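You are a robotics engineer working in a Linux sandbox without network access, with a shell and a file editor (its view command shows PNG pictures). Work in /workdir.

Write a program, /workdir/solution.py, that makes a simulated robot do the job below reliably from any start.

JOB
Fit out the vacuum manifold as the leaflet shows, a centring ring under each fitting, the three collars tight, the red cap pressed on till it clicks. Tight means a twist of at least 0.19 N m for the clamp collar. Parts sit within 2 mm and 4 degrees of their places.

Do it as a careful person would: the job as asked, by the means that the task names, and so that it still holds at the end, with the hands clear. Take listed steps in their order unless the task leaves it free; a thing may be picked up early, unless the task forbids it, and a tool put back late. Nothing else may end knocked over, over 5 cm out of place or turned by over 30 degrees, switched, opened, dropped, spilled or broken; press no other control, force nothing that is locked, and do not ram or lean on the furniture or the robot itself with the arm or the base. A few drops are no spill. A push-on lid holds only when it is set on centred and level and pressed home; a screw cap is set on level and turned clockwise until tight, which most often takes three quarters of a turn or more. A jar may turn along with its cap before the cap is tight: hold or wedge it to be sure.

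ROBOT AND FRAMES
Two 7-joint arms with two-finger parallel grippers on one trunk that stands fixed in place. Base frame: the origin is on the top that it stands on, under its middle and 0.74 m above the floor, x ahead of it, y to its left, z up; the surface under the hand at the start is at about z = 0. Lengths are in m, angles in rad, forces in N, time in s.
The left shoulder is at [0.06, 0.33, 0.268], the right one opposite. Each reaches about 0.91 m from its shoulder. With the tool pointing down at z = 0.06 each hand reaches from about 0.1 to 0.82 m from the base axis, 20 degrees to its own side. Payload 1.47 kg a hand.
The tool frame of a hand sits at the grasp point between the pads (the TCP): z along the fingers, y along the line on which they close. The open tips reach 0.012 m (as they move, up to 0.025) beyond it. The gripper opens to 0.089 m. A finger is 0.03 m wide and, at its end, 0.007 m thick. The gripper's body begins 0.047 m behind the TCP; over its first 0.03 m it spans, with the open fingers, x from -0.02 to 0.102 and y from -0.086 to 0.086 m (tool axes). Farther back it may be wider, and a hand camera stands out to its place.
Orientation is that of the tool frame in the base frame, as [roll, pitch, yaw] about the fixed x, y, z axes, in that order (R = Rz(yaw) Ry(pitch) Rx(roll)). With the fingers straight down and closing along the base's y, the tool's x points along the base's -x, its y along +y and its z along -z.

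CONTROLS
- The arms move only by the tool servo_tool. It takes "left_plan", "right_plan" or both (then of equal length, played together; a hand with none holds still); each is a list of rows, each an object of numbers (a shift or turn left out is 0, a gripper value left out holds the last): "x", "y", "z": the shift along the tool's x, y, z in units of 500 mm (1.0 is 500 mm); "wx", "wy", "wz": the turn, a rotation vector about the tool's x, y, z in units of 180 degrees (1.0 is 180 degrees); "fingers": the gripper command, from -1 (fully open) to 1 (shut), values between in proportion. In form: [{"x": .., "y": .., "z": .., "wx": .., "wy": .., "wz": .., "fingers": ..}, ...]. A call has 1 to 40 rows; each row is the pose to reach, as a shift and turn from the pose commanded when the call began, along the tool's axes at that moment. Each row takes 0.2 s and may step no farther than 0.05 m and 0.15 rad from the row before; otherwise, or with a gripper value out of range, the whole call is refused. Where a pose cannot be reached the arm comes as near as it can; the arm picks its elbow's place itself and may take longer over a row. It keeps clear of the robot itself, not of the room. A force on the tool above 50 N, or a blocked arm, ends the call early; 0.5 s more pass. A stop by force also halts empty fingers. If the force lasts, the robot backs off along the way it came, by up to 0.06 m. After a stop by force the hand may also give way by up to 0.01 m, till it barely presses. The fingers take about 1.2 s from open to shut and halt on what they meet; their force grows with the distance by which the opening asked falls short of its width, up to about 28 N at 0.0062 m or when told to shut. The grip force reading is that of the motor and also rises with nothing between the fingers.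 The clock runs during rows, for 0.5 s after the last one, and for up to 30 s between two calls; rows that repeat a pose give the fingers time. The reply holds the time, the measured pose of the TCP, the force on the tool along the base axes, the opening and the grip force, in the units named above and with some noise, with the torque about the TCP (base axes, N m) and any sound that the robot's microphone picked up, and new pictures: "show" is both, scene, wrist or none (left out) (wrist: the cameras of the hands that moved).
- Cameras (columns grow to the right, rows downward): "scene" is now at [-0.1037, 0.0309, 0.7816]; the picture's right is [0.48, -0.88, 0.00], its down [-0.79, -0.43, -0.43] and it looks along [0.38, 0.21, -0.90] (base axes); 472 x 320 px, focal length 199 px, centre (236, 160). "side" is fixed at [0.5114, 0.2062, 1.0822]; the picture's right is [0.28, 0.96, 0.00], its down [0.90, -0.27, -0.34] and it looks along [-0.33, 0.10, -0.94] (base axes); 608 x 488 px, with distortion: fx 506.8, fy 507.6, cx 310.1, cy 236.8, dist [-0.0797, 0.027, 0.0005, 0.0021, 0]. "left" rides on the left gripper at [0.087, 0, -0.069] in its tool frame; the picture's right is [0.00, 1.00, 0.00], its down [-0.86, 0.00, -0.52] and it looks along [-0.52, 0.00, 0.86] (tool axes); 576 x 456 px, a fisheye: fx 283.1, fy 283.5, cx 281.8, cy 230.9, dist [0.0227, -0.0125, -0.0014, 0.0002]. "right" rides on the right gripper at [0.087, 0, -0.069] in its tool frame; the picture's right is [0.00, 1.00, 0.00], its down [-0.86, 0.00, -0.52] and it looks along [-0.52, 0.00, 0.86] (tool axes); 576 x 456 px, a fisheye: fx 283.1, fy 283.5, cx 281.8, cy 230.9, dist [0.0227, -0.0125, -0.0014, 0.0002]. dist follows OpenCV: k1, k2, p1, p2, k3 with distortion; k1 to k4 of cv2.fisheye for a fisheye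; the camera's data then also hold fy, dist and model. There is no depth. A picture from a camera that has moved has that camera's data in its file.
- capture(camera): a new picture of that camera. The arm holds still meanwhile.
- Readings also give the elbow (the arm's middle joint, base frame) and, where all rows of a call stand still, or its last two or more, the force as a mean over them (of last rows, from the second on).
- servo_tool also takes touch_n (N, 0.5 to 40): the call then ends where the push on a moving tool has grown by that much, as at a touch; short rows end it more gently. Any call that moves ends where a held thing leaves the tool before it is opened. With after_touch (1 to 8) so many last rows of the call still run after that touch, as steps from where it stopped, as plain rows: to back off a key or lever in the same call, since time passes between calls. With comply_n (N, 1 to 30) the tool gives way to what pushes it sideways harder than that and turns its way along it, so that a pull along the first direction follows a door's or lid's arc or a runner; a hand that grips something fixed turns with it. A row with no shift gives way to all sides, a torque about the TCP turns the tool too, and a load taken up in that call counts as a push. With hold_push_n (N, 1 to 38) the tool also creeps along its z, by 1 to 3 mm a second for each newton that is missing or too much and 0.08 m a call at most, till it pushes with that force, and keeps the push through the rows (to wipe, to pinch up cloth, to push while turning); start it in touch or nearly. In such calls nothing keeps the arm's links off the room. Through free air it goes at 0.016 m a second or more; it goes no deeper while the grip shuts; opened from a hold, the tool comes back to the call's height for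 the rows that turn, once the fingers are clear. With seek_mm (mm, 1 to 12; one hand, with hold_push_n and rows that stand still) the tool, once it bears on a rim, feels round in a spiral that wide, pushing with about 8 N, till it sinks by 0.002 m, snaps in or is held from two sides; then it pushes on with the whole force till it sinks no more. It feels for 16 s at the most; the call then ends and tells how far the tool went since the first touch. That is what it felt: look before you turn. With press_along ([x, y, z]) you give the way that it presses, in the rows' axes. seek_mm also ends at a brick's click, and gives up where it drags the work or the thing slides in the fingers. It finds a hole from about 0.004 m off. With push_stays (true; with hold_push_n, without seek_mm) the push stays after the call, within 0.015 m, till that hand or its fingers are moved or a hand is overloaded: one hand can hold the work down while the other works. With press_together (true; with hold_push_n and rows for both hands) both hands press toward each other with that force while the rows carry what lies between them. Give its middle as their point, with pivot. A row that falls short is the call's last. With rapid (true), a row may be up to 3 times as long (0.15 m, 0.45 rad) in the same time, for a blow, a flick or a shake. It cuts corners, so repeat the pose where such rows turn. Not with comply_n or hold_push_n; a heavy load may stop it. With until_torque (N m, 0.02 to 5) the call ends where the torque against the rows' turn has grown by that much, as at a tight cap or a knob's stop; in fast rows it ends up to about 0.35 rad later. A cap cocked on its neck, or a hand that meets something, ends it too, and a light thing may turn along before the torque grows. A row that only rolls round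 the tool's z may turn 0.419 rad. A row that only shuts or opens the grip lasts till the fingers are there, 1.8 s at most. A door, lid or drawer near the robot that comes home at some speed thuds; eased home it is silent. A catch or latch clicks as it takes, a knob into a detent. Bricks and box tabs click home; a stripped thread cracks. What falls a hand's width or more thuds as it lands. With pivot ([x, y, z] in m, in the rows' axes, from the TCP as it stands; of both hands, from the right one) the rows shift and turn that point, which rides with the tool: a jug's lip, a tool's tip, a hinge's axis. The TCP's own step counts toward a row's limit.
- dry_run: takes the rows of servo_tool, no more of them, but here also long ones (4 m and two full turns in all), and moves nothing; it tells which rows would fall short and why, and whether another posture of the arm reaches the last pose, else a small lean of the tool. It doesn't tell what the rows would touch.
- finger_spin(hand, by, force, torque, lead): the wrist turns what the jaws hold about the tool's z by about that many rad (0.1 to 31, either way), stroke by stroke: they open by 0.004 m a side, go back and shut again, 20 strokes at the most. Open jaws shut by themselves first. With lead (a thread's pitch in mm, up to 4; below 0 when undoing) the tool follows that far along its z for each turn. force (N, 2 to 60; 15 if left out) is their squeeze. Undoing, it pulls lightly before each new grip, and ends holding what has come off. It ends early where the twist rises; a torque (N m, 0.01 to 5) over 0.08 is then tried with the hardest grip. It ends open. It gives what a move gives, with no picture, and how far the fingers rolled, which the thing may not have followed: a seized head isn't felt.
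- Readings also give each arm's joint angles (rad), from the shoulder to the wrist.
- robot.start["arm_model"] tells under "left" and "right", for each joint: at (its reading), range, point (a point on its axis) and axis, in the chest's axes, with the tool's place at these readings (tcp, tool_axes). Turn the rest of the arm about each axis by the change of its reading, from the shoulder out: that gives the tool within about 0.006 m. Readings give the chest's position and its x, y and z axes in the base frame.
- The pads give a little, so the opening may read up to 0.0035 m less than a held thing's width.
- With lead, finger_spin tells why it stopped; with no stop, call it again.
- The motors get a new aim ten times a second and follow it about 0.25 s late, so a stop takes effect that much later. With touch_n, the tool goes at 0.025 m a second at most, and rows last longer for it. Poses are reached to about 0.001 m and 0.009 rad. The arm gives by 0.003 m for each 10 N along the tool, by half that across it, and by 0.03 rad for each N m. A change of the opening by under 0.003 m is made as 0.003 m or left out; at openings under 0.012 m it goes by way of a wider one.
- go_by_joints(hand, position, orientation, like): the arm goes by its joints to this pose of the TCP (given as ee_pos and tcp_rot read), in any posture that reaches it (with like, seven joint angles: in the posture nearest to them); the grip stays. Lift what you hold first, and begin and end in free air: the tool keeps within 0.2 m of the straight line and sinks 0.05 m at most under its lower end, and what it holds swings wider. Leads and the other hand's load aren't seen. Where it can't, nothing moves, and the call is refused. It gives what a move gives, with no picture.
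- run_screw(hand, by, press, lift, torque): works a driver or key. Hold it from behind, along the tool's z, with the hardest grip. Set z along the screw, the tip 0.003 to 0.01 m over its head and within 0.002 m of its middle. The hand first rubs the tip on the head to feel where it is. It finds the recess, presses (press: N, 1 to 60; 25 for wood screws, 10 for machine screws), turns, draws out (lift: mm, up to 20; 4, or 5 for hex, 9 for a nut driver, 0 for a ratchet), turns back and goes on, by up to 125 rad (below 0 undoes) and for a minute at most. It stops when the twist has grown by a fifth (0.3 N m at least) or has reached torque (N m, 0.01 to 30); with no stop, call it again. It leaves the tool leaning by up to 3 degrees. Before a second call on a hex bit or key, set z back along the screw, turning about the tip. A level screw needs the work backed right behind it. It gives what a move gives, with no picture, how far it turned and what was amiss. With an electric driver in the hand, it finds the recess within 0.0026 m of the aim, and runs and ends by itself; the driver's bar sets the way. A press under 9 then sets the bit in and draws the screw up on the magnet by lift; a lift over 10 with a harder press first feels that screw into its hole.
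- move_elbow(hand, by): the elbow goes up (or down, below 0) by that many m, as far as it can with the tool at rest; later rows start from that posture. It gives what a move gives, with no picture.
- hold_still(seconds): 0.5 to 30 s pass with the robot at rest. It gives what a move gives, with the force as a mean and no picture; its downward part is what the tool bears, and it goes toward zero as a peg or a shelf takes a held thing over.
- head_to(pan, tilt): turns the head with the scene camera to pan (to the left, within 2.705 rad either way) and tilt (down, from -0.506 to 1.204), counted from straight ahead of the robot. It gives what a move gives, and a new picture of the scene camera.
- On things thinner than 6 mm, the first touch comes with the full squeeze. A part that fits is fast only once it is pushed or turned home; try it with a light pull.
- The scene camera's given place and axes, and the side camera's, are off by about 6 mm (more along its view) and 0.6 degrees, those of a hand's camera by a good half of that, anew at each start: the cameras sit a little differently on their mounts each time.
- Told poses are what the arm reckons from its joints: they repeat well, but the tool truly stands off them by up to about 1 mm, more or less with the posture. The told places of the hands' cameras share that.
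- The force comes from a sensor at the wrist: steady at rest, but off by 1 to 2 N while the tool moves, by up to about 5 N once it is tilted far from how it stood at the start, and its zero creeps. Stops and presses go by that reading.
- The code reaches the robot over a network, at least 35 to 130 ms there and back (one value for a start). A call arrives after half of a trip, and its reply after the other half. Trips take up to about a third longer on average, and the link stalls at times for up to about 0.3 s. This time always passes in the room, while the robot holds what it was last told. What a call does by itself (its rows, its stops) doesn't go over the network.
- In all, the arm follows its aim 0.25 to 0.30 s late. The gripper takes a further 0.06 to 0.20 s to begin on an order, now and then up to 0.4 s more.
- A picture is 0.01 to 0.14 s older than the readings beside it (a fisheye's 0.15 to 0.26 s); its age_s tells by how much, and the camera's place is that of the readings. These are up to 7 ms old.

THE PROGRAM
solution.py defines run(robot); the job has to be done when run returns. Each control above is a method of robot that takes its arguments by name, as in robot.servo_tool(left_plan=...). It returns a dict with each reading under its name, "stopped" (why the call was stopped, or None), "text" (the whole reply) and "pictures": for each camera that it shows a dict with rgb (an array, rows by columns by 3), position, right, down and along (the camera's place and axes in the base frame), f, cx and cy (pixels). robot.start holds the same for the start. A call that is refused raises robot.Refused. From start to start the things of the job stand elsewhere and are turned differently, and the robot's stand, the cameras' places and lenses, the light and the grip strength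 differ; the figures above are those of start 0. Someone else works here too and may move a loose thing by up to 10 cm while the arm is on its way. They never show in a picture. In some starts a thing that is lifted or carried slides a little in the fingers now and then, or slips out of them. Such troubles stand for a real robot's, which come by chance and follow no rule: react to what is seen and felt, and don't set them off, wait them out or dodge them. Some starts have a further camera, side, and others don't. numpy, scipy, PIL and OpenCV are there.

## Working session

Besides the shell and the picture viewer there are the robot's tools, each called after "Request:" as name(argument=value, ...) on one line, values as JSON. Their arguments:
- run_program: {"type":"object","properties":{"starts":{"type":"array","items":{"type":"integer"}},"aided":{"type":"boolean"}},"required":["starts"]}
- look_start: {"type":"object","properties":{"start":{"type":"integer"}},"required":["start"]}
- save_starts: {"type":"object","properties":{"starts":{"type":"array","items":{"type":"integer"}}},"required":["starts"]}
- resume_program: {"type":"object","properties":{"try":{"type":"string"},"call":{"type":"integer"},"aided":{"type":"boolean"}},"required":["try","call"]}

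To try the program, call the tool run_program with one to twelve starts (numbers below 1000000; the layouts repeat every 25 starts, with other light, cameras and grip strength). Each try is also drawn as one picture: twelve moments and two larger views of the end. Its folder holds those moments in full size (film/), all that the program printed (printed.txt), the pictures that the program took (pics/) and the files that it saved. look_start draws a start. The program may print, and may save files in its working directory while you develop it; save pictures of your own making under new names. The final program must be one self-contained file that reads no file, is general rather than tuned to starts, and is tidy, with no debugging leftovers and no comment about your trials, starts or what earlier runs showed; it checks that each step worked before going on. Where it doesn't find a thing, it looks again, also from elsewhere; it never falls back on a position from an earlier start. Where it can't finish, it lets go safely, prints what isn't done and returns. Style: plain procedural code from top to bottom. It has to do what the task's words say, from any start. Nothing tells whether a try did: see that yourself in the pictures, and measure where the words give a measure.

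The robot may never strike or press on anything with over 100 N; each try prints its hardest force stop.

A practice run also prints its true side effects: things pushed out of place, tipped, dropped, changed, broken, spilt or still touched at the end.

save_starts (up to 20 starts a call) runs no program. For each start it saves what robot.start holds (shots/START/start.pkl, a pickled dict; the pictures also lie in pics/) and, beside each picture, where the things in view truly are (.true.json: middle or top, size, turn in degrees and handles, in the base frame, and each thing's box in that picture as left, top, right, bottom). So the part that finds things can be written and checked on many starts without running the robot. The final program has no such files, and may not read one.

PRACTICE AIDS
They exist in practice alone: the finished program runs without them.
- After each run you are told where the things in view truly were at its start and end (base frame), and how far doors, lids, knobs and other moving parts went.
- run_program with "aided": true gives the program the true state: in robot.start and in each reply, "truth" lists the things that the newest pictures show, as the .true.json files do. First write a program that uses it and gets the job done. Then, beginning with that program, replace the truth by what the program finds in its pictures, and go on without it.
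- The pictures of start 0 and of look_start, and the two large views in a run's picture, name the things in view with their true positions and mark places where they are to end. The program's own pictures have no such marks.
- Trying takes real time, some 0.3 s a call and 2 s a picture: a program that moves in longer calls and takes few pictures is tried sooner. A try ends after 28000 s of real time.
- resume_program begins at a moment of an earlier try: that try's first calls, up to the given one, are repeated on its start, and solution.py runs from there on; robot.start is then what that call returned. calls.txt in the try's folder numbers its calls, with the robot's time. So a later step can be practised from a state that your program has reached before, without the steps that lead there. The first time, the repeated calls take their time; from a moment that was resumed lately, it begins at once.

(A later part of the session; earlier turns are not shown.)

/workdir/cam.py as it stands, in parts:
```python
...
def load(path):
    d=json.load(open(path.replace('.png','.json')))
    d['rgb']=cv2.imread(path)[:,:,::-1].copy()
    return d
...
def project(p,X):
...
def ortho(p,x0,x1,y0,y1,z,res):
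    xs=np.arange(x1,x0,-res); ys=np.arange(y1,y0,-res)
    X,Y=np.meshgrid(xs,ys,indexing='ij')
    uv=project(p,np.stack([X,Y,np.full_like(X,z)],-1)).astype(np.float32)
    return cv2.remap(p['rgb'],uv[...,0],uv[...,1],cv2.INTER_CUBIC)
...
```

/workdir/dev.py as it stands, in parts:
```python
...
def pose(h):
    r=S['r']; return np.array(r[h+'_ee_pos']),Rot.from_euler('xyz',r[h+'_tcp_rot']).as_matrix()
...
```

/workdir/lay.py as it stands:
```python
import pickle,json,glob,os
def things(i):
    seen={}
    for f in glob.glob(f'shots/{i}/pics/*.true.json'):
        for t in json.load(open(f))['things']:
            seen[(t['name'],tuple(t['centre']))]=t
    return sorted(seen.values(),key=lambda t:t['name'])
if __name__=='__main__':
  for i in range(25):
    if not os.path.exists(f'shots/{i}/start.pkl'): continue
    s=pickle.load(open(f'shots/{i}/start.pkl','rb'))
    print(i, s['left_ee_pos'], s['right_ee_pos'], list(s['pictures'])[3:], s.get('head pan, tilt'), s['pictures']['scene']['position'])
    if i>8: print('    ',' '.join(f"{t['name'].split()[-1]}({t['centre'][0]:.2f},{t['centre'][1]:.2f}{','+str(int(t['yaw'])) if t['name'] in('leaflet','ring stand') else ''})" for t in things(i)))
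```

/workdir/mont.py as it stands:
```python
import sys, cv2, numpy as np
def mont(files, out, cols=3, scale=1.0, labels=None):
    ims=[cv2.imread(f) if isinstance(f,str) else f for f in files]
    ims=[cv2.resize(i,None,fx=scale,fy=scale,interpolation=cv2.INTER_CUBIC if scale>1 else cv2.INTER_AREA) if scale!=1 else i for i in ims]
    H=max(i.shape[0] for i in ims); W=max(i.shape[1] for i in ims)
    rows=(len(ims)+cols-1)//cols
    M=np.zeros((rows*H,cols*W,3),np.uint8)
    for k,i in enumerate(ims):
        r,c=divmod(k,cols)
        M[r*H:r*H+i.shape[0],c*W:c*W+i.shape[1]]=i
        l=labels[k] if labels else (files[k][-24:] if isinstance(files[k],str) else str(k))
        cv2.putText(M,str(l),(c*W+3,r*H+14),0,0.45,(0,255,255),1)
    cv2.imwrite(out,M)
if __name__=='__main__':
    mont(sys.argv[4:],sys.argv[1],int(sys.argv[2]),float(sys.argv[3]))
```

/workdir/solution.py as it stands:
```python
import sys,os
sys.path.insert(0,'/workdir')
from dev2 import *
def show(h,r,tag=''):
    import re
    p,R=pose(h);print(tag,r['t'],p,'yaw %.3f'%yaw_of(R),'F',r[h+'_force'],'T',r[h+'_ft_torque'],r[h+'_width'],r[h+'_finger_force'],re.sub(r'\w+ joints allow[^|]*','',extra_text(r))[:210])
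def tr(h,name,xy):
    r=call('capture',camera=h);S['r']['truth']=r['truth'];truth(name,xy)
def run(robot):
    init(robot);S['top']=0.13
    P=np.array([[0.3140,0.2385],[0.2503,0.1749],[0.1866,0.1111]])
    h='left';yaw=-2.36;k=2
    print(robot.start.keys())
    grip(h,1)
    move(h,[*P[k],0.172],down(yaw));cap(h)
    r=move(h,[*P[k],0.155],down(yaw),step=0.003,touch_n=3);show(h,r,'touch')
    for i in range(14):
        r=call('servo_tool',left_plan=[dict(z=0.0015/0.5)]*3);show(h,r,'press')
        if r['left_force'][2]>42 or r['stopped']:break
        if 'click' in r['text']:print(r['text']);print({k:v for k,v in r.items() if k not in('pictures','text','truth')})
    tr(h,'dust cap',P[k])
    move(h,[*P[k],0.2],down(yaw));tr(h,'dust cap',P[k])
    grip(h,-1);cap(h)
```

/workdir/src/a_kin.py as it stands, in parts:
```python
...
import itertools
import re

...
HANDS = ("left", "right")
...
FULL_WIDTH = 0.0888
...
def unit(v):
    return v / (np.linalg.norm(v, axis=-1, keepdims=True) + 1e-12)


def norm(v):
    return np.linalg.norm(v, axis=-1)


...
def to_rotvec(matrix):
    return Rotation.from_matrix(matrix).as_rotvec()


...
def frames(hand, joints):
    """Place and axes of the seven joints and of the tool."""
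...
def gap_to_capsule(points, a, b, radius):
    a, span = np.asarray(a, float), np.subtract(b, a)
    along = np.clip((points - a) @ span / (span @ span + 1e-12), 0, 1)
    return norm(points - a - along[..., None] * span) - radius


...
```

```bash
cd /workdir && cat > t1.py <<'EOF'
from cam import *
from mont import mont
from lay import things
import os,sys
ims=[];lab=[]
for i in map(int,sys.argv[1:]):
    if not os.path.exists(f'shots/{i}/start.pkl'): continue
    p=load(f'shots/{i}/pics/000_scene.png')
    res=0.004
    o=ortho(p,-0.5,1.1,-0.9,0.9,0,res)[:,:,::-1].copy()
    def px(x,y): return (int((0.9-y)/res),int((1.1-x)/res))
    for g in np.arange(-0.8,1.2,0.2):
        for h in np.arange(-0.8,1.2,0.2): cv2.circle(o,px(g,h),1,(0,255,255),-1)
    cv2.circle(o,px(0,0),4,(0,0,255),1)
    for t in things(i):
        if t['name']=='leaflet':
            a=np.radians(t['yaw']);u=np.array([np.cos(a),np.sin(a)]);v=np.array([-u[1],u[0]]);c=np.array(t['centre'][:2])
            P=[px(*(c+s*u*t['size'][0]/2+r*v*t['size'][1]/2)) for s,r in((1,1),(1,-1),(-1,-1),(-1,1))]
            cv2.polylines(o,[np.array(P)],True,(255,0,255),1)
    ims.append(o);lab.append(i)
mont(ims,'v/a.png',4,1,lab)
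EOF
python3 t1.py 0 1 2 3 4 5 6 7 8 9 10 11
```

```text
(no output)
```

View /workdir/v/a.png

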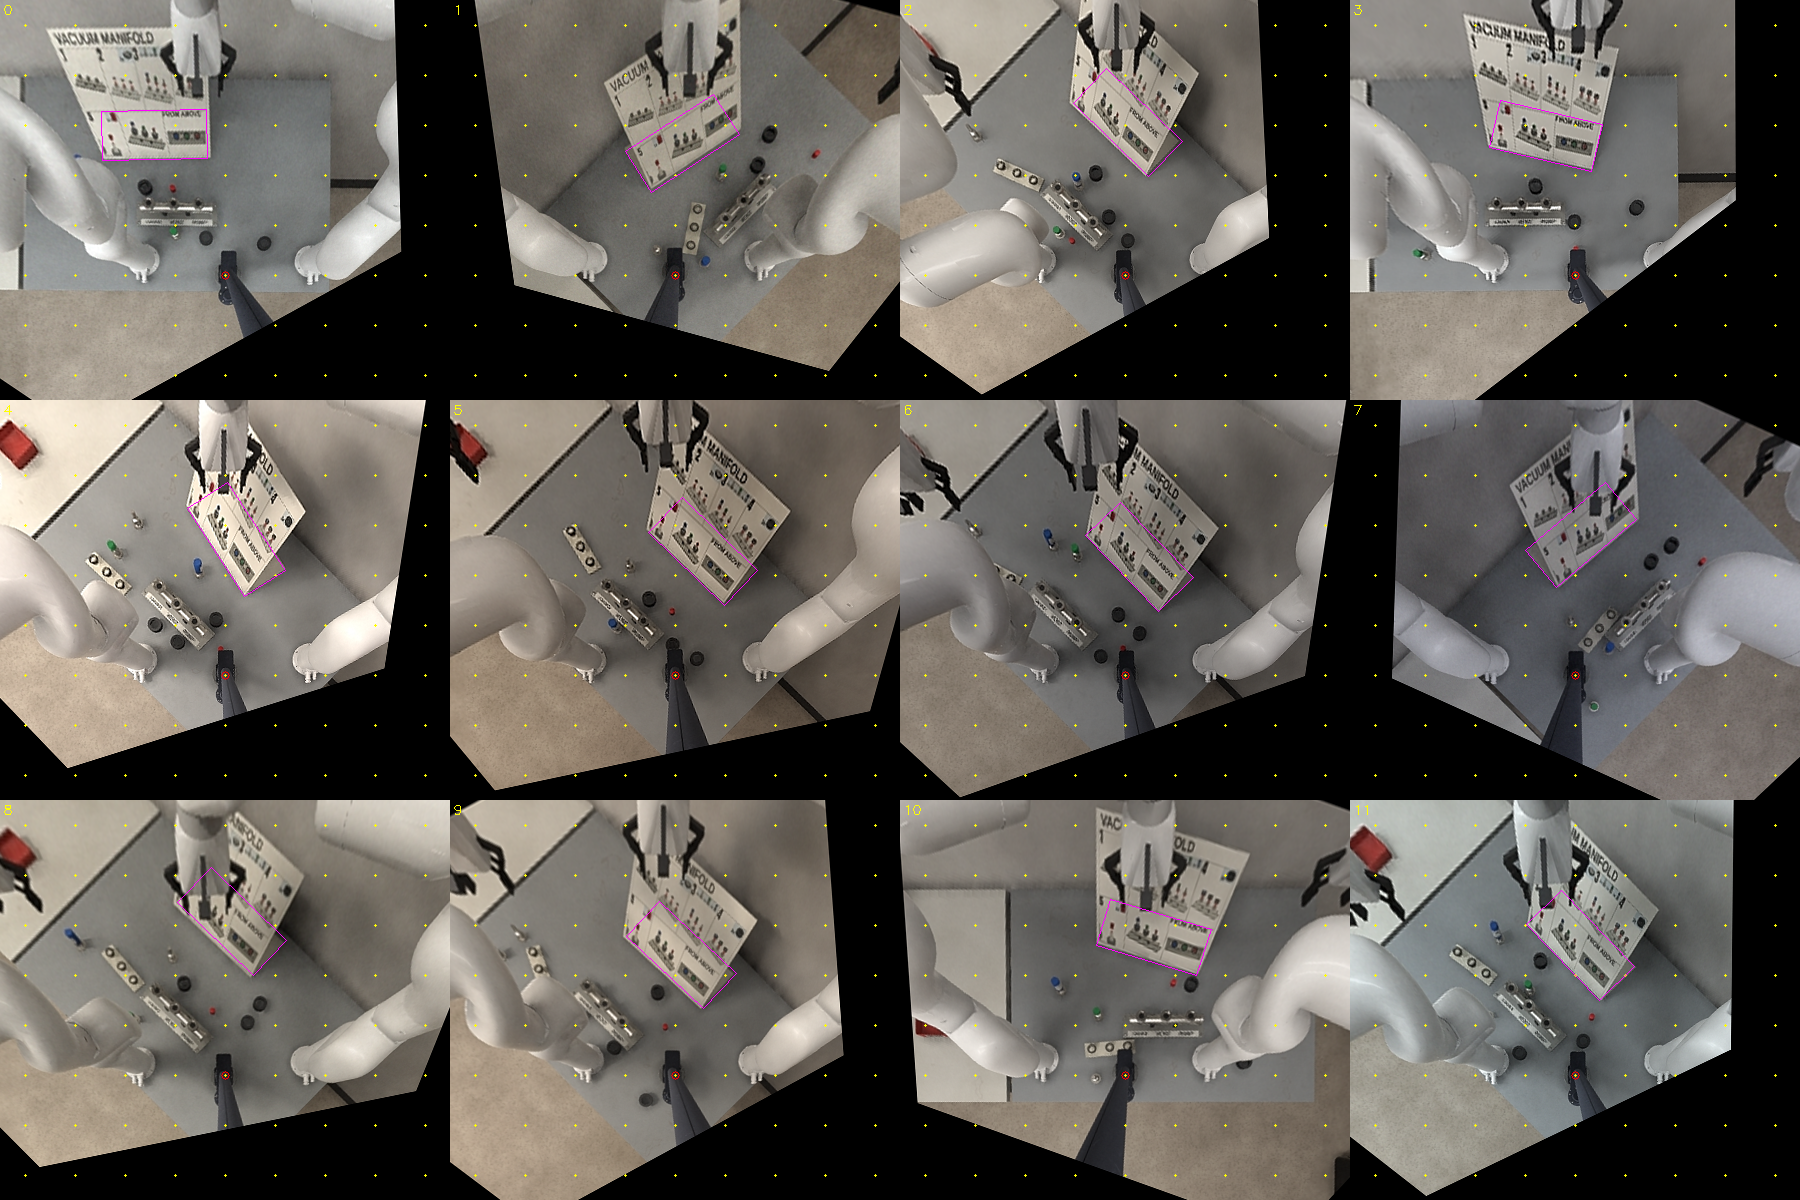

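```bash
cd /workdir && python3 - <<'EOF'
import pickle,os,numpy as np
for i in range(25):
    if not os.path.exists(f'shots/{i}/start.pkl'): continue
    s=pickle.load(open(f'shots/{i}/start.pkl','rb'))
    print(i,np.round(s['left_joint angles'],1).tolist(),np.round(s['right_joint angles'],1).tolist(),np.round(s['left_ee_pos'],2),np.round(s['right_ee_pos'],2),s['head pan, tilt'],len(s['pictures']))
print(s.keys()); print({k:v for k,v in s['pictures']['left'].items() if k!='rgb'}); print({k:v for k,v in s['pictures']['scene'].items() if k!='rgb'})
print(s['text'])
EOF
cat m2.py
```

```text
0 [-1.5, -0.3, -0.0, 1.9, -0.0, 1.5, 1.6] [0.7, 0.3, 0.1, 1.5, -0.0, 1.3, -2.3] [0.07 0.73 0.38] [0.45 0.09 0.27] [0.503, 1.121] 4
1 [0.7, 0.1, 0.1, 1.7, -0.0, 1.4, -2.3] [-0.9, -0.4, 0.3, 2.2, 0.1, 1.4, 2.4] [ 0.39 -0.04  0.32] [ 0.36 -0.53  0.33] [-0.267, 1.127] 4
2 [-0.8, -0.7, 0.4, 2.2, 0.2, 1.6, 2.6] [0.4, 0.3, 0.3, 1.5, -0.1, 1.4, -2.4] [0.34 0.41 0.35] [0.51 0.02 0.28] [0.499, 1.065] 4
3 [-1.5, -0.3, -0.0, 2.2, -0.0, 1.2, 1.6] [0.6, 0.2, 0.1, 1.5, -0.0, 1.5, -2.4] [0.07 0.73 0.27] [0.46 0.02 0.35] [0.653, 0.962] 4
4 [-0.9, -0.4, 0.3, 2.0, 0.1, 1.5, 2.5] [0.5, 0.2, 0.2, 1.7, -0.0, 1.3, -2.4] [0.37 0.54 0.38] [0.46 0.01 0.27] [0.305, 1.066] 4
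5 [-1.0, -0.5, 0.5, 2.0, 0.2, 1.6, 2.5] [0.6, 0.2, 0.2, 1.6, -0.0, 1.4, -2.4] [0.37 0.47 0.37] [0.46 0.02 0.31] [0.208, 1.134] 4
6 [-1.2, -0.4, 0.6, 2.2, 0.2, 1.3, 2.5] [0.8, 0.1, 0.1, 1.5, -0.0, 1.5, -2.2] [0.41 0.49 0.29] [0.38 0.07 0.36] [0.339, 1.1] 4
7 [0.7, 0.1, 0.1, 1.8, -0.0, 1.3, -2.3] [-1.0, -0.6, 0.5, 2.2, 0.3, 1.5, 2.5] [ 0.39 -0.05  0.29] [ 0.38 -0.44  0.34] [-0.424, 1.199] 4
8 [-0.7, -0.3, 0.2, 2.2, 0.1, 1.3, 2.6] [0.7, 0.1, 0.1, 1.8, -0.0, 1.3, -2.3] [0.4  0.5  0.31] [0.39 0.04 0.31] [0.199, 1.023] 4
9 [-0.9, -0.3, 0.5, 2.1, 0.1, 1.3, 2.7] [0.6, 0.2, 0.2, 1.6, -0.0, 1.4, -2.4] [0.44 0.47 0.28] [0.46 0.03 0.3 ] [0.499, 1.147] 4
10 [0.8, 0.1, 0.1, 1.7, -0.0, 1.3, -2.3] [-1.0, -0.4, 0.4, 2.2, 0.2, 1.3, 2.5] [ 0.39 -0.05  0.3 ] [ 0.4 -0.5  0.3] [-0.344, 1.22] 4
11 [-0.8, -0.4, 0.2, 2.2, 0.1, 1.3, 2.6] [0.8, 0.1, 0.1, 1.6, -0.0, 1.4, -2.2] [0.39 0.51 0.28] [0.38 0.08 0.32] [0.449, 1.08] 4
12 [-0.8, -0.3, 0.2, 1.9, 0.1, 1.5, 2.5] [0.8, 0.1, 0.1, 1.6, -0.0, 1.4, -2.3] [0.37 0.55 0.38] [0.39 0.05 0.34] [0.393, 1.173] 4
13 [-0.9, -0.7, 0.5, 2.2, 0.3, 1.6, 2.6] [0.8, 0.1, 0.1, 1.7, -0.0, 1.3, -2.3] [0.35 0.38 0.36] [0.39 0.06 0.28] [0.36, 1.157] 4
14 [-1.2, -0.4, 0.6, 2.2, 0.2, 1.2, 2.5] [0.5, 0.2, 0.2, 1.7, -0.0, 1.3, -2.4] [0.41 0.51 0.27] [0.46 0.01 0.3 ] [0.239, 1.161] 4
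15 [-0.6, -0.4, 0.1, 2.0, 0.0, 1.5, 2.6] [0.8, 0.1, 0.1, 1.8, -0.0, 1.3, -2.3] [0.37 0.52 0.37] [0.39 0.05 0.3 ] [0.267, 1.232] 4
16 [-1.5, -0.3, -0.0, 1.9, -0.0, 1.5, 1.6] [0.8, 0.1, 0.1, 1.7, -0.0, 1.3, -2.3] [0.07 0.73 0.36] [0.39 0.06 0.3 ] [0.391, 1.091] 4
18 [-1.2, -0.3, 0.8, 2.2, 0.3, 1.2, 2.6] [0.5, 0.2, 0.2, 1.7, -0.0, 1.3, -2.4] [0.45 0.46 0.27] [0.46 0.02 0.28] [0.223, 1.187] 4
19 [-1.5, -0.3, 0.2, 1.9, 0.1, 1.5, 1.8] [0.8, 0.1, 0.1, 1.5, -0.0, 1.5, -2.2] [0.19 0.71 0.36] [0.39 0.07 0.35] [0.721, 1.031] 4
20 [-0.9, -0.4, 0.4, 2.1, 0.1, 1.3, 2.6] [0.7, 0.1, 0.1, 1.6, -0.0, 1.4, -2.3] [0.41 0.49 0.31] [0.39 0.04 0.34] [0.412, 1.065] 4
21 [-1.5, -0.3, -0.0, 1.9, -0.0, 1.5, 1.6] [0.6, 0.2, 0.2, 1.5, -0.0, 1.5, -2.4] [0.07 0.73 0.37] [0.46 0.02 0.34] [0.546, 1.093] 4
22 [-0.8, -0.6, 0.4, 2.2, 0.2, 1.5, 2.7] [0.9, -0.1, 0.1, 1.7, 0.0, 1.5, -2.2] [0.38 0.4  0.33] [0.32 0.04 0.37] [0.293, 1.19] 4
23 [-1.5, -0.3, -0.0, 2.0, -0.0, 1.4, 1.6] [0.7, 0.3, 0.1, 1.5, -0.0, 1.3, -2.3] [0.07 0.73 0.35] [0.46 0.08 0.28] [0.34, 1.183] 4
24 [-0.9, -0.6, 0.3, 2.1, 0.2, 1.6, 2.5] [0.8, 0.1, 0.1, 1.6, -0.0, 1.4, -2.3] [0.34 0.48 0.37] [0.39 0.06 0.33] [0.588, 1.094] 4
dict_keys(['stopped', 'text', 't', 'left_ee_pos', 'left_tcp_rot', 'left_force', 'left_ft_torque', 'left_width', 'left_finger_force', 'left_joint angles', 'left_elbow', 'right_ee_pos', 'right_tcp_rot', 'right_force', 'right_ft_torque', 'right_width', 'right_finger_force', 'right_joint angles', 'right_elbow', 'chest position', 'chest axes', 'head pan, tilt', 'pictures', 'arm_model'])
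{'position': array([0.2554, 0.4846, 0.4391]), 'right': array([-1.e-04,  1.e+00, -2.e-04]), 'down': array([8.565e-01, 1.000e-04, 5.163e-01]), 'along': array([ 5.163e-01, -1.000e-04, -8.565e-01]), 'f': 283.1, 'cx': 281.8, 'cy': 230.9, 'fy': 283.5, 'dist': array([ 0.0227, -0.0125, -0.0014,  0.0002]), 'model': 'fisheye', 'age_s': 0.196}
{'position': array([-0.105 ,  0.0367,  0.7833]), 'right': array([ 0.5545, -0.8322,  0.    ]), 'down': array([-0.7397, -0.4929, -0.4582]), 'along': array([ 0.3813,  0.2541, -0.8889]), 'f': 220.1, 'cx': 236.0, 'cy': 160.0, 'age_s': 0.04}
t: 0.0
left_ee_pos: [0.3417, 0.4845, 0.3694]
left_tcp_rot: [3.141, 0.0, 3.142]
left_force: [0.0, 0.0, 0.0]
left_ft_torque: [0.0, 0.0, 0.0]
left_width: 0.0888
left_finger_force: 0.0
left_joint angles: [-0.946, -0.553, 0.311, 2.114, 0.162, 1.56, 2.461]
left_elbow: [0.0079, 0.23, 0.544]
right_ee_pos: [0.3863, 0.0602, 0.3336]
right_tcp_rot: [3.141, 0.0, -3.138]
right_force: [0.0, 0.0, 0.0]
right_ft_torque: [0.0, 0.0, 0.0]
right_width: 0.0888
right_finger_force: 0.0
right_joint angles: [0.78, 0.103, 0.101, 1.614, -0.01, 1.424, -2.262]
right_elbow: [0.115, -0.2681, 0.5541]
chest position: [0.0, 0.0001, 0.268]
chest axes: [[1.0, 0.0, 0.0], [0.0, 1.0, 0.0], [0.0, 0.0, 1.0]]
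head pan, tilt: [0.588, 1.094]
from cam import *
import glob
np.set_printoptions(precision=4,suppress=True,linewidth=200)
C0=np.load('ports8.npy');C0[:,2]=0.070
for h,sl in (('right',slice(1,12)),('left',slice(1,8))):
  F=sorted(glob.glob(f'runs/006_start8/pics/*{h}.png'))[sl]
  F+=[f'runs/003_start8/pics/{k}_{h}.png' for k in (['002','005','007','010','012','016'] if h=='right' else ['053','032'])]
  P={f[5:8]+f[-13:-4]:load(f) for f in F}
  G={k:cv2.cvtColor(p['rgb'],cv2.COLOR_RGB2GRAY).astype(float) for k,p in P.items()}
  x=np.r_[C0.ravel(),np.zeros(6),0.0103]
  for it in range(5):
    E={(k,j):edges(corrected(P[k],x[9:15]),G[k],x[3*j:3*j+3],x[15],1,w=0.0015 if it>1 else 0.004) for k in P for j in range(3)}
    def f(x):
        o=[]
        for (k,j),e in E.items():
            q=corrected(P[k],x[9:15]);c=x[3*j:3*j+3]
            X=onplane(q,e,c[2]); o.append((np.linalg.norm(X-c,axis=1)-x[15])*283/np.linalg.norm(c-q['position']))
        return np.concatenate(o)
    x=least_squares(f,x,loss='cauchy',f_scale=0.3 if it>1 else 1,x_scale=0.001).x
  print(h,x.round(4),np.median(abs(f(x))))
  C=x[:9].reshape(3,3);print(np.linalg.norm(np.diff(C,axis=0),axis=1))
  np.save(f'c{h}8.npy',x[9:15]); np.save(f'ports8{h}.npy',C)
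  for k in []:
    o=[]
    for j in range(3):
      e=E[k,j]
      if len(e)<20: continue
      q=corrected(P[k],x[9:15]);c=x[3*j:3*j+3];X=onplane(q,e,c[2])
      s=least_squares(lambda y:np.linalg.norm(X[:,:2]-y[:2],axis=1)-y[2],np.r_[c[:2],x[15]],loss='soft_l1',f_scale=2e-4,x_scale=1e-3).x
      o.append(((s-np.r_[c[:2],0])*1e3).round(2))
    print(k,*o)
```

```bash
cd /workdir && cat > src/b_move.py <<'EOF'


# ---------------------------------------------------------------- moving

PARKED = np.array([0.0, -0.4, 0.0, 0.9, 0.0, 2.3, 0.0])


class Setback(Exception):
    """A step did not work out as planned."""


def order(job, control, **arguments):
    reply = getattr(job.robot, control)(**arguments)
    job.state.update(reply)
    return reply


def reading(job, hand, name):
    return np.array(job.state[f"{hand}_{name}"], float)


def tool_pose(job, hand):
    return reading(job, hand, "ee_pos"), Rotation.from_euler("xyz", reading(job, hand, "tcp_rot")).as_matrix()


def servo(job, hand, place, axes=None, step=0.02, turn_step=0.12, rest=0, **options):
    """Take the tool straight to a pose. Rows count from the pose last commanded, which job.aim tracks."""
    from_place, from_axes = job.aim[hand]
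    axes = from_axes if axes is None else axes
    shift, turn = (place - from_place) @ from_axes, to_rotvec(from_axes.T @ axes)
    count = int(np.clip(np.ceil(max(norm(shift) / step, norm(turn) / turn_step)), 1, 40 - rest))
    shares = np.append(np.arange(1, count + 1) / count, np.ones(rest))
    rows = [dict(zip(("x", "y", "z", "wx", "wy", "wz"), (share * np.append(shift / 0.5, turn / np.pi)).tolist()))
            for share in shares]
    reply = order(job, "servo_tool", **{f"{hand}_plan": rows}, **options)
    job.aim[hand] = (np.array(place, float), axes)
    if reply["stopped"] and "on the row's line" in reply["stopped"]:
        way = unit(place - from_place)
        job.aim[hand] = (from_place + way * ((tool_pose(job, hand)[0] - from_place) @ way), axes)
    elif reply["stopped"]:
        job.aim[hand] = tool_pose(job, hand)
    return reply


def set_opening(job, hand, width):
    """Open the fingers to a width, or shut them for 0, and return the width that they reach."""
    order(job, "servo_tool", **{f"{hand}_plan": [{"fingers": float(np.clip(1 - 2 * width / FULL_WIDTH, -1, 1))}]})
    return float(reading(job, hand, "width"))


def go_by_joints(job, hand, start, goal):
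    """One straight leg in joint space, halved where the tool would stray far from its own straight line."""
    track = frames(hand, np.linspace(start, goal, 21))[7][0]
    if gap_to_capsule(track, track[0], track[-1], 0).max() > 0.12 or track[:, 2].min() < track[[0, -1], 2].min() - 0.03:
        go_by_joints(job, hand, start, (start + goal) / 2)
        go_by_joints(job, hand, (start + goal) / 2, goal)
        return
    place, axes = frames(hand, goal)[7]
    try:
        reply = order(job, "go_by_joints", hand=hand, position=place.tolist(), like=goal.tolist(),
                      orientation=Rotation.from_matrix(axes).as_euler("xyz").tolist())
    except job.robot.Refused as refusal:
        raise Setback(f"the {hand} arm refused a move: {refusal}")
    job.aim[hand] = tool_pose(job, hand) if reply["stopped"] else (place, axes)
    if reply["stopped"]:
        raise Setback(f"the {hand} arm was stopped on its way: {reply['stopped']}")


def stand_up(job, hand):
    """Draw an arm up over its own base, where it hides little and is out of the other's way."""
    place, axes = job.aim[hand]
    servo(job, hand, np.append(place[:2], max(place[2], 0.40)), step=0.04)
    joints = reading(job, hand, "joint angles")
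    go_by_joints(job, hand, joints, PARKED + joints * [1, 0, 0, 0, 0, 0, 0.5])
EOF
cat > build.py <<'EOF'
import glob,sys
parts=sorted(glob.glob('/workdir/src/[a-y]_*.py'))
text=''.join(open(p).read() for p in parts)
open('/workdir/lib.py','w').write(text)
if len(sys.argv)>1: open('/workdir/solution.py','w').write(text+open(sys.argv[1]).read())
EOF
sed -i 's/^import re$/from types import SimpleNamespace/' src/a_kin.py
cat > x1.py <<'EOF'


def run(robot):
    import json
    job = SimpleNamespace(robot=robot, state=dict(robot.start), aim={})
    for hand in HANDS:
        job.aim[hand] = tool_pose(job, hand)
    for hand in HANDS:
        stand_up(job, hand)
        print(hand, job.state['t'], reading(job, hand, 'joint angles'))
    pan = job.state['head pan, tilt'][0]
    order(job, 'capture', camera='scene')
    for p in (pan + 0.7, pan - 0.7):
        order(job, 'head_to', pan=p, tilt=1.2)
    json.dump({h: reading(job, h, 'joint angles').tolist() for h in HANDS}, open('joints.json', 'w'))
    r = order(job, 'capture', camera='left'); print(r.keys())
    order(job, 'capture', camera='right')
EOF
python3 build.py x1.py
```

```text
(no output)
```

Request:
run_program(starts=[0,1,2,3], aided=true)

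```text
start 0: the program ran to its end; ended at 10 s after 9 calls; force stops 0; side effects: none; picture: runs/012_start0/film.png
truly, at the start (base frame, m): centring ring middle [0.218, 0.585, 0.021], turned -89.0 degrees; gauge head middle [0.413, 0.55, 0.035], turned -71.0 degrees; centring ring middle [0.22, 0.515, 0.021], turned -89.0 degrees; vent valve middle [0.159, 0.204, 0.028], turned 100.0 degrees; centring ring middle [0.221, 0.445, 0.021], turned -89.0 degrees; hose nozzle middle [0.078, 0.422, 0.027], turned 116.0 degrees; clamp collar middle [0.146, 0.084, 0.011], turned 93.0 degrees; clamp collar middle [0.128, -0.144, 0.011], turned -121.0 degrees; clamp collar middle [0.342, 0.324, 0.011], turned 102.0 degrees; dust cap middle [0.34, 0.216, 0.012], turned -76.0 degrees; leaflet middle [0.56, 0.282, 0.133], turned -89.0 degrees
truly, at the end (base frame, m): centring ring middle [0.218, 0.585, 0.021], turned -89.0 degrees; gauge head middle [0.413, 0.55, 0.035], turned -71.0 degrees; centring ring middle [0.22, 0.515, 0.021], turned -89.0 degrees; vent valve middle [0.159, 0.204, 0.028], turned 100.0 degrees; centring ring middle [0.221, 0.445, 0.021], turned -89.0 degrees; hose nozzle middle [0.078, 0.422, 0.027], turned 116.0 degrees; clamp collar middle [0.146, 0.084, 0.011], turned 93.0 degrees; clamp collar middle [0.128, -0.144, 0.011], turned -121.0 degrees; clamp collar middle [0.342, 0.324, 0.011], turned 102.0 degrees; dust cap middle [0.34, 0.216, 0.012], turned -76.0 degrees
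left 2.8 [-1.461 -0.41  -0.012  0.915 -0.031  2.29   0.826]
right 6.3 [ 0.731 -0.405  0.003  0.908  0.007  2.295 -1.161]
dict_keys(['stopped', 'text', 'taken', 'truth', 'pictures'])

start 1: the program ran to its end; ended at 11 s after 9 calls; force stops 0; side effects: none; picture: runs/012_start1/film.png
truly, at the start (base frame, m): centring ring middle [0.105, -0.06, 0.021], turned -11.0 degrees; gauge head middle [0.038, -0.112, 0.035], turned 68.0 degrees; centring ring middle [0.174, -0.073, 0.021], turned -11.0 degrees; vent valve middle [0.38, -0.178, 0.028], turned -41.0 degrees; centring ring middle [0.243, -0.086, 0.021], turned -11.0 degrees; hose nozzle middle [0.091, 0.072, 0.027], turned 55.0 degrees; clamp collar middle [0.533, -0.366, 0.011], turned -134.0 degrees; clamp collar middle [0.414, -0.319, 0.011], turned 156.0 degrees; clamp collar middle [0.289, -0.428, 0.011], turned -149.0 degrees; dust cap middle [0.456, -0.545, 0.012], turned 48.0 degrees; leaflet middle [0.527, -0.029, 0.133], turned -57.0 degrees; ring stand middle [0.174, -0.073, 0.011], turned -11.0 degrees
truly, at the end (base frame, m): centring ring middle [0.105, -0.06, 0.021], turned -11.0 degrees; gauge head middle [0.038, -0.112, 0.035], turned 68.0 degrees; centring ring middle [0.174, -0.073, 0.021], turned -11.0 degrees; vent valve middle [0.38, -0.178, 0.028], turned -41.0 degrees; centring ring middle [0.243, -0.086, 0.021], turned -11.0 degrees; hose nozzle middle [0.091, 0.072, 0.027], turned 55.0 degrees; clamp collar middle [0.533, -0.366, 0.011], turned -134.0 degrees; clamp collar middle [0.414, -0.319, 0.011], turned 156.0 degrees; clamp collar middle [0.289, -0.428, 0.011], turned -149.0 degrees; dust cap middle [0.456, -0.545, 0.012], turned 48.0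 degrees
left 4.2 [ 0.726 -0.401  0.     0.906  0.003  2.297 -1.15 ]
right 7.4 [-0.911 -0.403 -0.003  0.904 -0.012  2.297  1.236]
dict_keys(['stopped', 'text', 'taken', 'truth', 'pictures'])

start 2: the program ran to its end; ended at 10 s after 9 calls; force stops 0; side effects: none; picture: runs/012_start2/film.png
truly, at the start (base frame, m): centring ring middle [0.429, 0.476, 0.021], turned -115.0 degrees; gauge head middle [0.357, 0.172, 0.035], turned -98.0 degrees; centring ring middle [0.4, 0.413, 0.021], turned -115.0 degrees; vent valve middle [0.166, 0.251, 0.028], turned -79.0 degrees; centring ring middle [0.371, 0.349, 0.021], turned -115.0 degrees; hose nozzle middle [0.558, 0.581, 0.027], turned 102.0 degrees; clamp collar middle [0.134, -0.02, 0.011], turned -71.0 degrees; clamp collar middle [0.228, 0.055, 0.011], turned 128.0 degrees; clamp collar middle [0.401, 0.104, 0.011], turned 137.0 degrees; dust cap middle [0.135, 0.201, 0.012], turned -21.0 degrees; leaflet middle [0.611, -0.011, 0.133], turned -134.0 degrees; ring stand middle [0.4, 0.413, 0.011], turned -115.0 degrees
truly, at the end (base frame, m): centring ring middle [0.429, 0.476, 0.021], turned -115.0 degrees; gauge head middle [0.357, 0.172, 0.035], turned -98.0 degrees; centring ring middle [0.4, 0.413, 0.021], turned -115.0 degrees; vent valve middle [0.166, 0.251, 0.028], turned -79.0 degrees; centring ring middle [0.371, 0.349, 0.021], turned -115.0 degrees; hose nozzle middle [0.558, 0.581, 0.027], turned 102.0 degrees; clamp collar middle [0.134, -0.02, 0.011], turned -71.0 degrees; clamp collar middle [0.228, 0.055, 0.011], turned 128.0 degrees; clamp collar middle [0.401, 0.104, 0.011], turned 137.0 degrees; dust cap middle [0.135, 0.201, 0.012], turned -21.0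 degrees
left 3.3 [-0.81  -0.394 -0.01   0.89  -0.012  2.307  1.312]
right 6.7 [ 4.560e-01 -4.050e-01  2.000e-03  9.060e-01  3.000e-03  2.295e+00
 -1.204e+00]
dict_keys(['stopped', 'text', 'taken', 'truth', 'pictures'])

start 3: the program ran to its end; ended at 10 s after 9 calls; force stops 0; side effects: none; picture: runs/012_start3/film.png
truly, at the start (base frame, m): centring ring middle [0.215, 0.61, 0.021], turned -76.0 degrees; gauge head middle [0.359, 0.495, 0.035], turned 62.0 degrees; centring ring middle [0.232, 0.542, 0.021], turned -76.0 degrees; vent valve middle [0.08, 0.598, 0.028], turned -137.0 degrees; centring ring middle [0.249, 0.474, 0.021], turned -76.0 degrees; hose nozzle middle [0.402, 0.579, 0.027], turned -66.0 degrees; clamp collar middle [0.205, 0.006, 0.011], turned 138.0 degrees; clamp collar middle [0.346, 0.156, 0.011], turned 14.0 degrees; clamp collar middle [0.258, -0.239, 0.011], turned 104.0 degrees; dust cap middle [0.097, 0.001, 0.012], turned -141.0 degrees; leaflet middle [0.557, 0.115, 0.133], turned -103.0 degrees; ring stand middle [0.232, 0.542, 0.011], turned -76.0 degrees
truly, at the end (base frame, m): centring ring middle [0.215, 0.61, 0.021], turned -76.0 degrees; gauge head middle [0.359, 0.495, 0.035], turned 62.0 degrees; centring ring middle [0.232, 0.542, 0.021], turned -76.0 degrees; vent valve middle [0.08, 0.598, 0.028], turned -137.0 degrees; centring ring middle [0.249, 0.474, 0.021], turned -76.0 degrees; hose nozzle middle [0.402, 0.579, 0.027], turned -66.0 degrees; clamp collar middle [0.205, 0.006, 0.011], turned 138.0 degrees; clamp collar middle [0.346, 0.156, 0.011], turned 14.0 degrees; clamp collar middle [0.258, -0.239, 0.011], turned 104.0 degrees; dust cap middle [0.097, 0.001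, 0.012], turned -141.0 degrees
left 3.2 [-1.447 -0.401 -0.009  0.902 -0.026  2.297  0.82 ]
right 6.7 [ 0.567 -0.403  0.007  0.902  0.01   2.299 -1.208]
dict_keys(['stopped', 'text', 'taken', 'truth', 'pictures'])
```

```bash
cd /workdir; ls runs
```

```text
003_start8
004_start8
005_start8
006_start8
007_start8
008_start8
009_start8
010_start8
011_start8
012_start0
012_start1
012_start2
012_start3
```

```bash
cd /workdir && ls runs/012_start0/pics | head -30 | tr '\n' ' '; python3 mont.py v/a.png 3 1.2 runs/012_start0/pics/*scene.png runs/012_start1/pics/*scene.png runs/012_start2/pics/*scene.png
```

```text
000_left.json 000_left.png 000_right.json 000_right.png 000_scene.json 000_scene.png 000_side.json 000_side.png 006_scene.json 006_scene.png 007_scene.json 007_scene.png 008_scene.json 008_scene.png 009_left.json 009_left.png 010_right.json 010_right.png 
```

View /workdir/v/a.png

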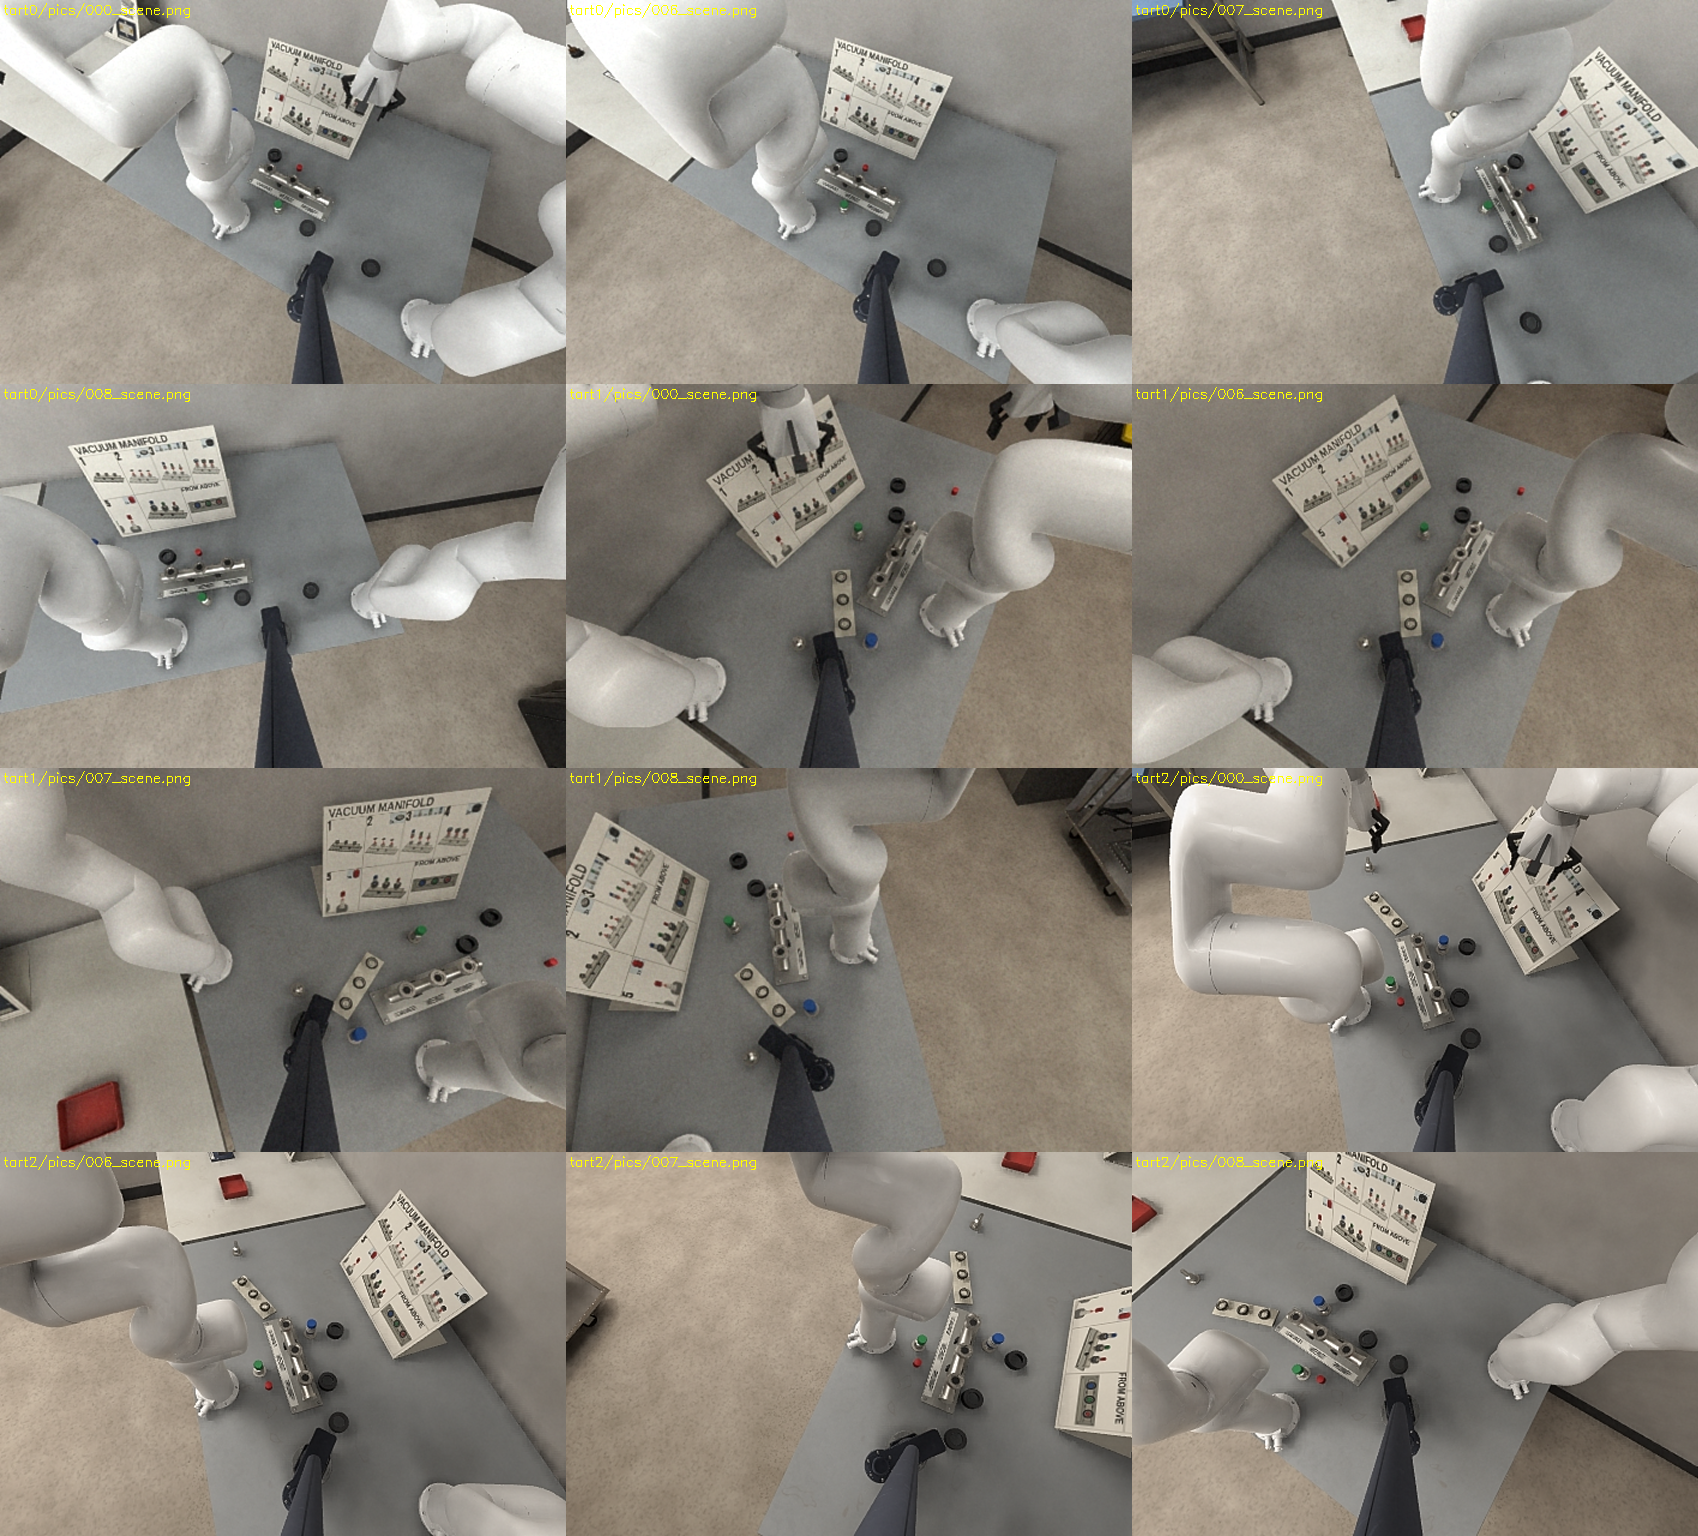

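```bash
cd /workdir && cat > t2.py <<'EOF'
from cam import *
from mont import mont
ims=[]
C={0:(0.245,0.19),1:(0.245,-0.26),2:(0.25,0.17),3:(0.245,0.19)}
for i in range(4):
    p=load(f'runs/012_start{i}/pics/006_scene.png');c=C[i]
    ims.append(ortho(p,c[0]-.2,c[0]+.2,c[1]-.2,c[1]+.2,0.072,0.001)[:,:,::-1])
import glob
p=load(sorted(glob.glob('runs/006_start8/pics/*right.png'))[1]);print(p['position'])
for f in sorted(glob.glob('runs/003_start8/pics/*right.png'))[1:5]:
    p=load(f);c=(0.249,0.175);print(f,p['position'])
    ims.append(ortho(p,c[0]-.2,c[0]+.2,c[1]-.2,c[1]+.2,0.008,0.001)[:,:,::-1])
mont(ims,'v/a.png',4,1)
EOF
python3 t2.py
```

```text
[0.1828, 0.107, 0.2592]
runs/003_start8/pics/002_right.png [0.1891, -0.0625, 0.3689]
runs/003_start8/pics/005_right.png [0.1996, 0.0981, 0.2909]
runs/003_start8/pics/007_right.png [0.1982, 0.1177, 0.1888]
runs/003_start8/pics/010_right.png [0.1935, 0.217, 0.2884]
```

View /workdir/v/a.png

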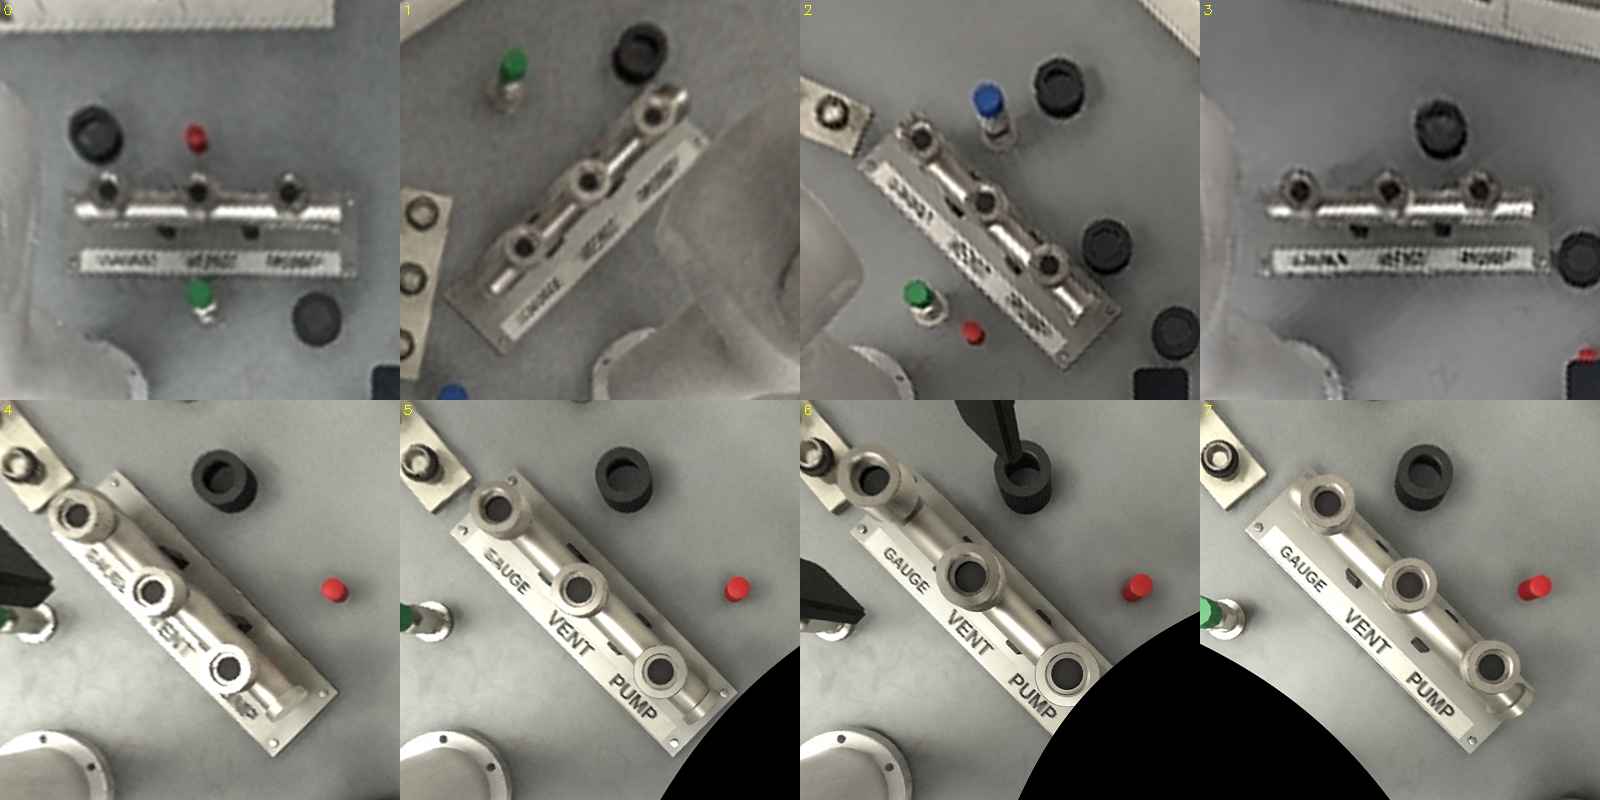

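```bash
cd /workdir && cat > t3.py <<'EOF'
from cam import *
from mont import mont
from lay import things
ims=[]
for i in (0,1,2):
  for f in ('006','008'):
    p=load(f'runs/012_start{i}/pics/{f}_scene.png')
    t=[t for t in things(i) if t['name']=='leaflet'][0];print(t)
    a=np.radians(t['yaw']);u=np.array([np.cos(a),np.sin(a),0]);v=np.array([-u[1],u[0],0]);c=np.array([*t['centre'][:2],0])
    im=cv2.resize(p['rgb'][:,:,::-1],None,fx=3,fy=3,interpolation=cv2.INTER_CUBIC)
    def pl(P,col): cv2.polylines(im,[((project(p,P)+.5)*3).astype(np.int32)],True,col,1)
    pl([c+s*u*.21+r*v*.0965 for s,r in((1,1),(1,-1),(-1,-1),(-1,1))],(255,0,255))
    pl([c+s*u*.21+r*v*.0965+[0,0,z] for s,r,z in((1,.95,.265),(1,-1,0),(-1,-1,0),(-1,.95,.265))],(0,0,255))
    x,y=(project(p,c+[0,0,.13])*3).astype(int);im=cv2.copyMakeBorder(im,300,300,300,300,0)
    ims.append(im[y:y+600,x:x+600])
mont(ims,'v/a.png',3,0.9)
EOF
python3 t3.py
```

```text
{'name': 'leaflet', 'centre': [0.56, 0.282, 0.133], 'size': [0.42, 0.193, 0.265], 'yaw': -89.0, 'tilt': 0, 'foot_top_z': [0.0, 0.265], 'box': [13, 288, 208, 447]}
{'name': 'leaflet', 'centre': [0.56, 0.282, 0.133], 'size': [0.42, 0.193, 0.265], 'yaw': -89.0, 'tilt': 0, 'foot_top_z': [0.0, 0.265], 'box': [13, 288, 208, 447]}
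{'name': 'leaflet', 'centre': [0.527, -0.029, 0.133], 'size': [0.42, 0.193, 0.265], 'yaw': -57.0, 'tilt': 0, 'foot_top_z': [0.0, 0.265], 'box': [164, 102, 526, 431]}
{'name': 'leaflet', 'centre': [0.527, -0.029, 0.133], 'size': [0.42, 0.193, 0.265], 'yaw': -57.0, 'tilt': 0, 'foot_top_z': [0.0, 0.265], 'box': [164, 102, 526, 431]}
{'name': 'leaflet', 'centre': [0.611, -0.011, 0.133], 'size': [0.42, 0.193, 0.265], 'yaw': -134.0, 'tilt': 0, 'foot_top_z': [0.0, 0.265], 'box': [-40, 174, 183, 426]}
{'name': 'leaflet', 'centre': [0.611, -0.011, 0.133], 'size': [0.42, 0.193, 0.265], 'yaw': -134.0, 'tilt': 0, 'foot_top_z': [0.0, 0.265], 'box': [-40, 174, 183, 426]}
```

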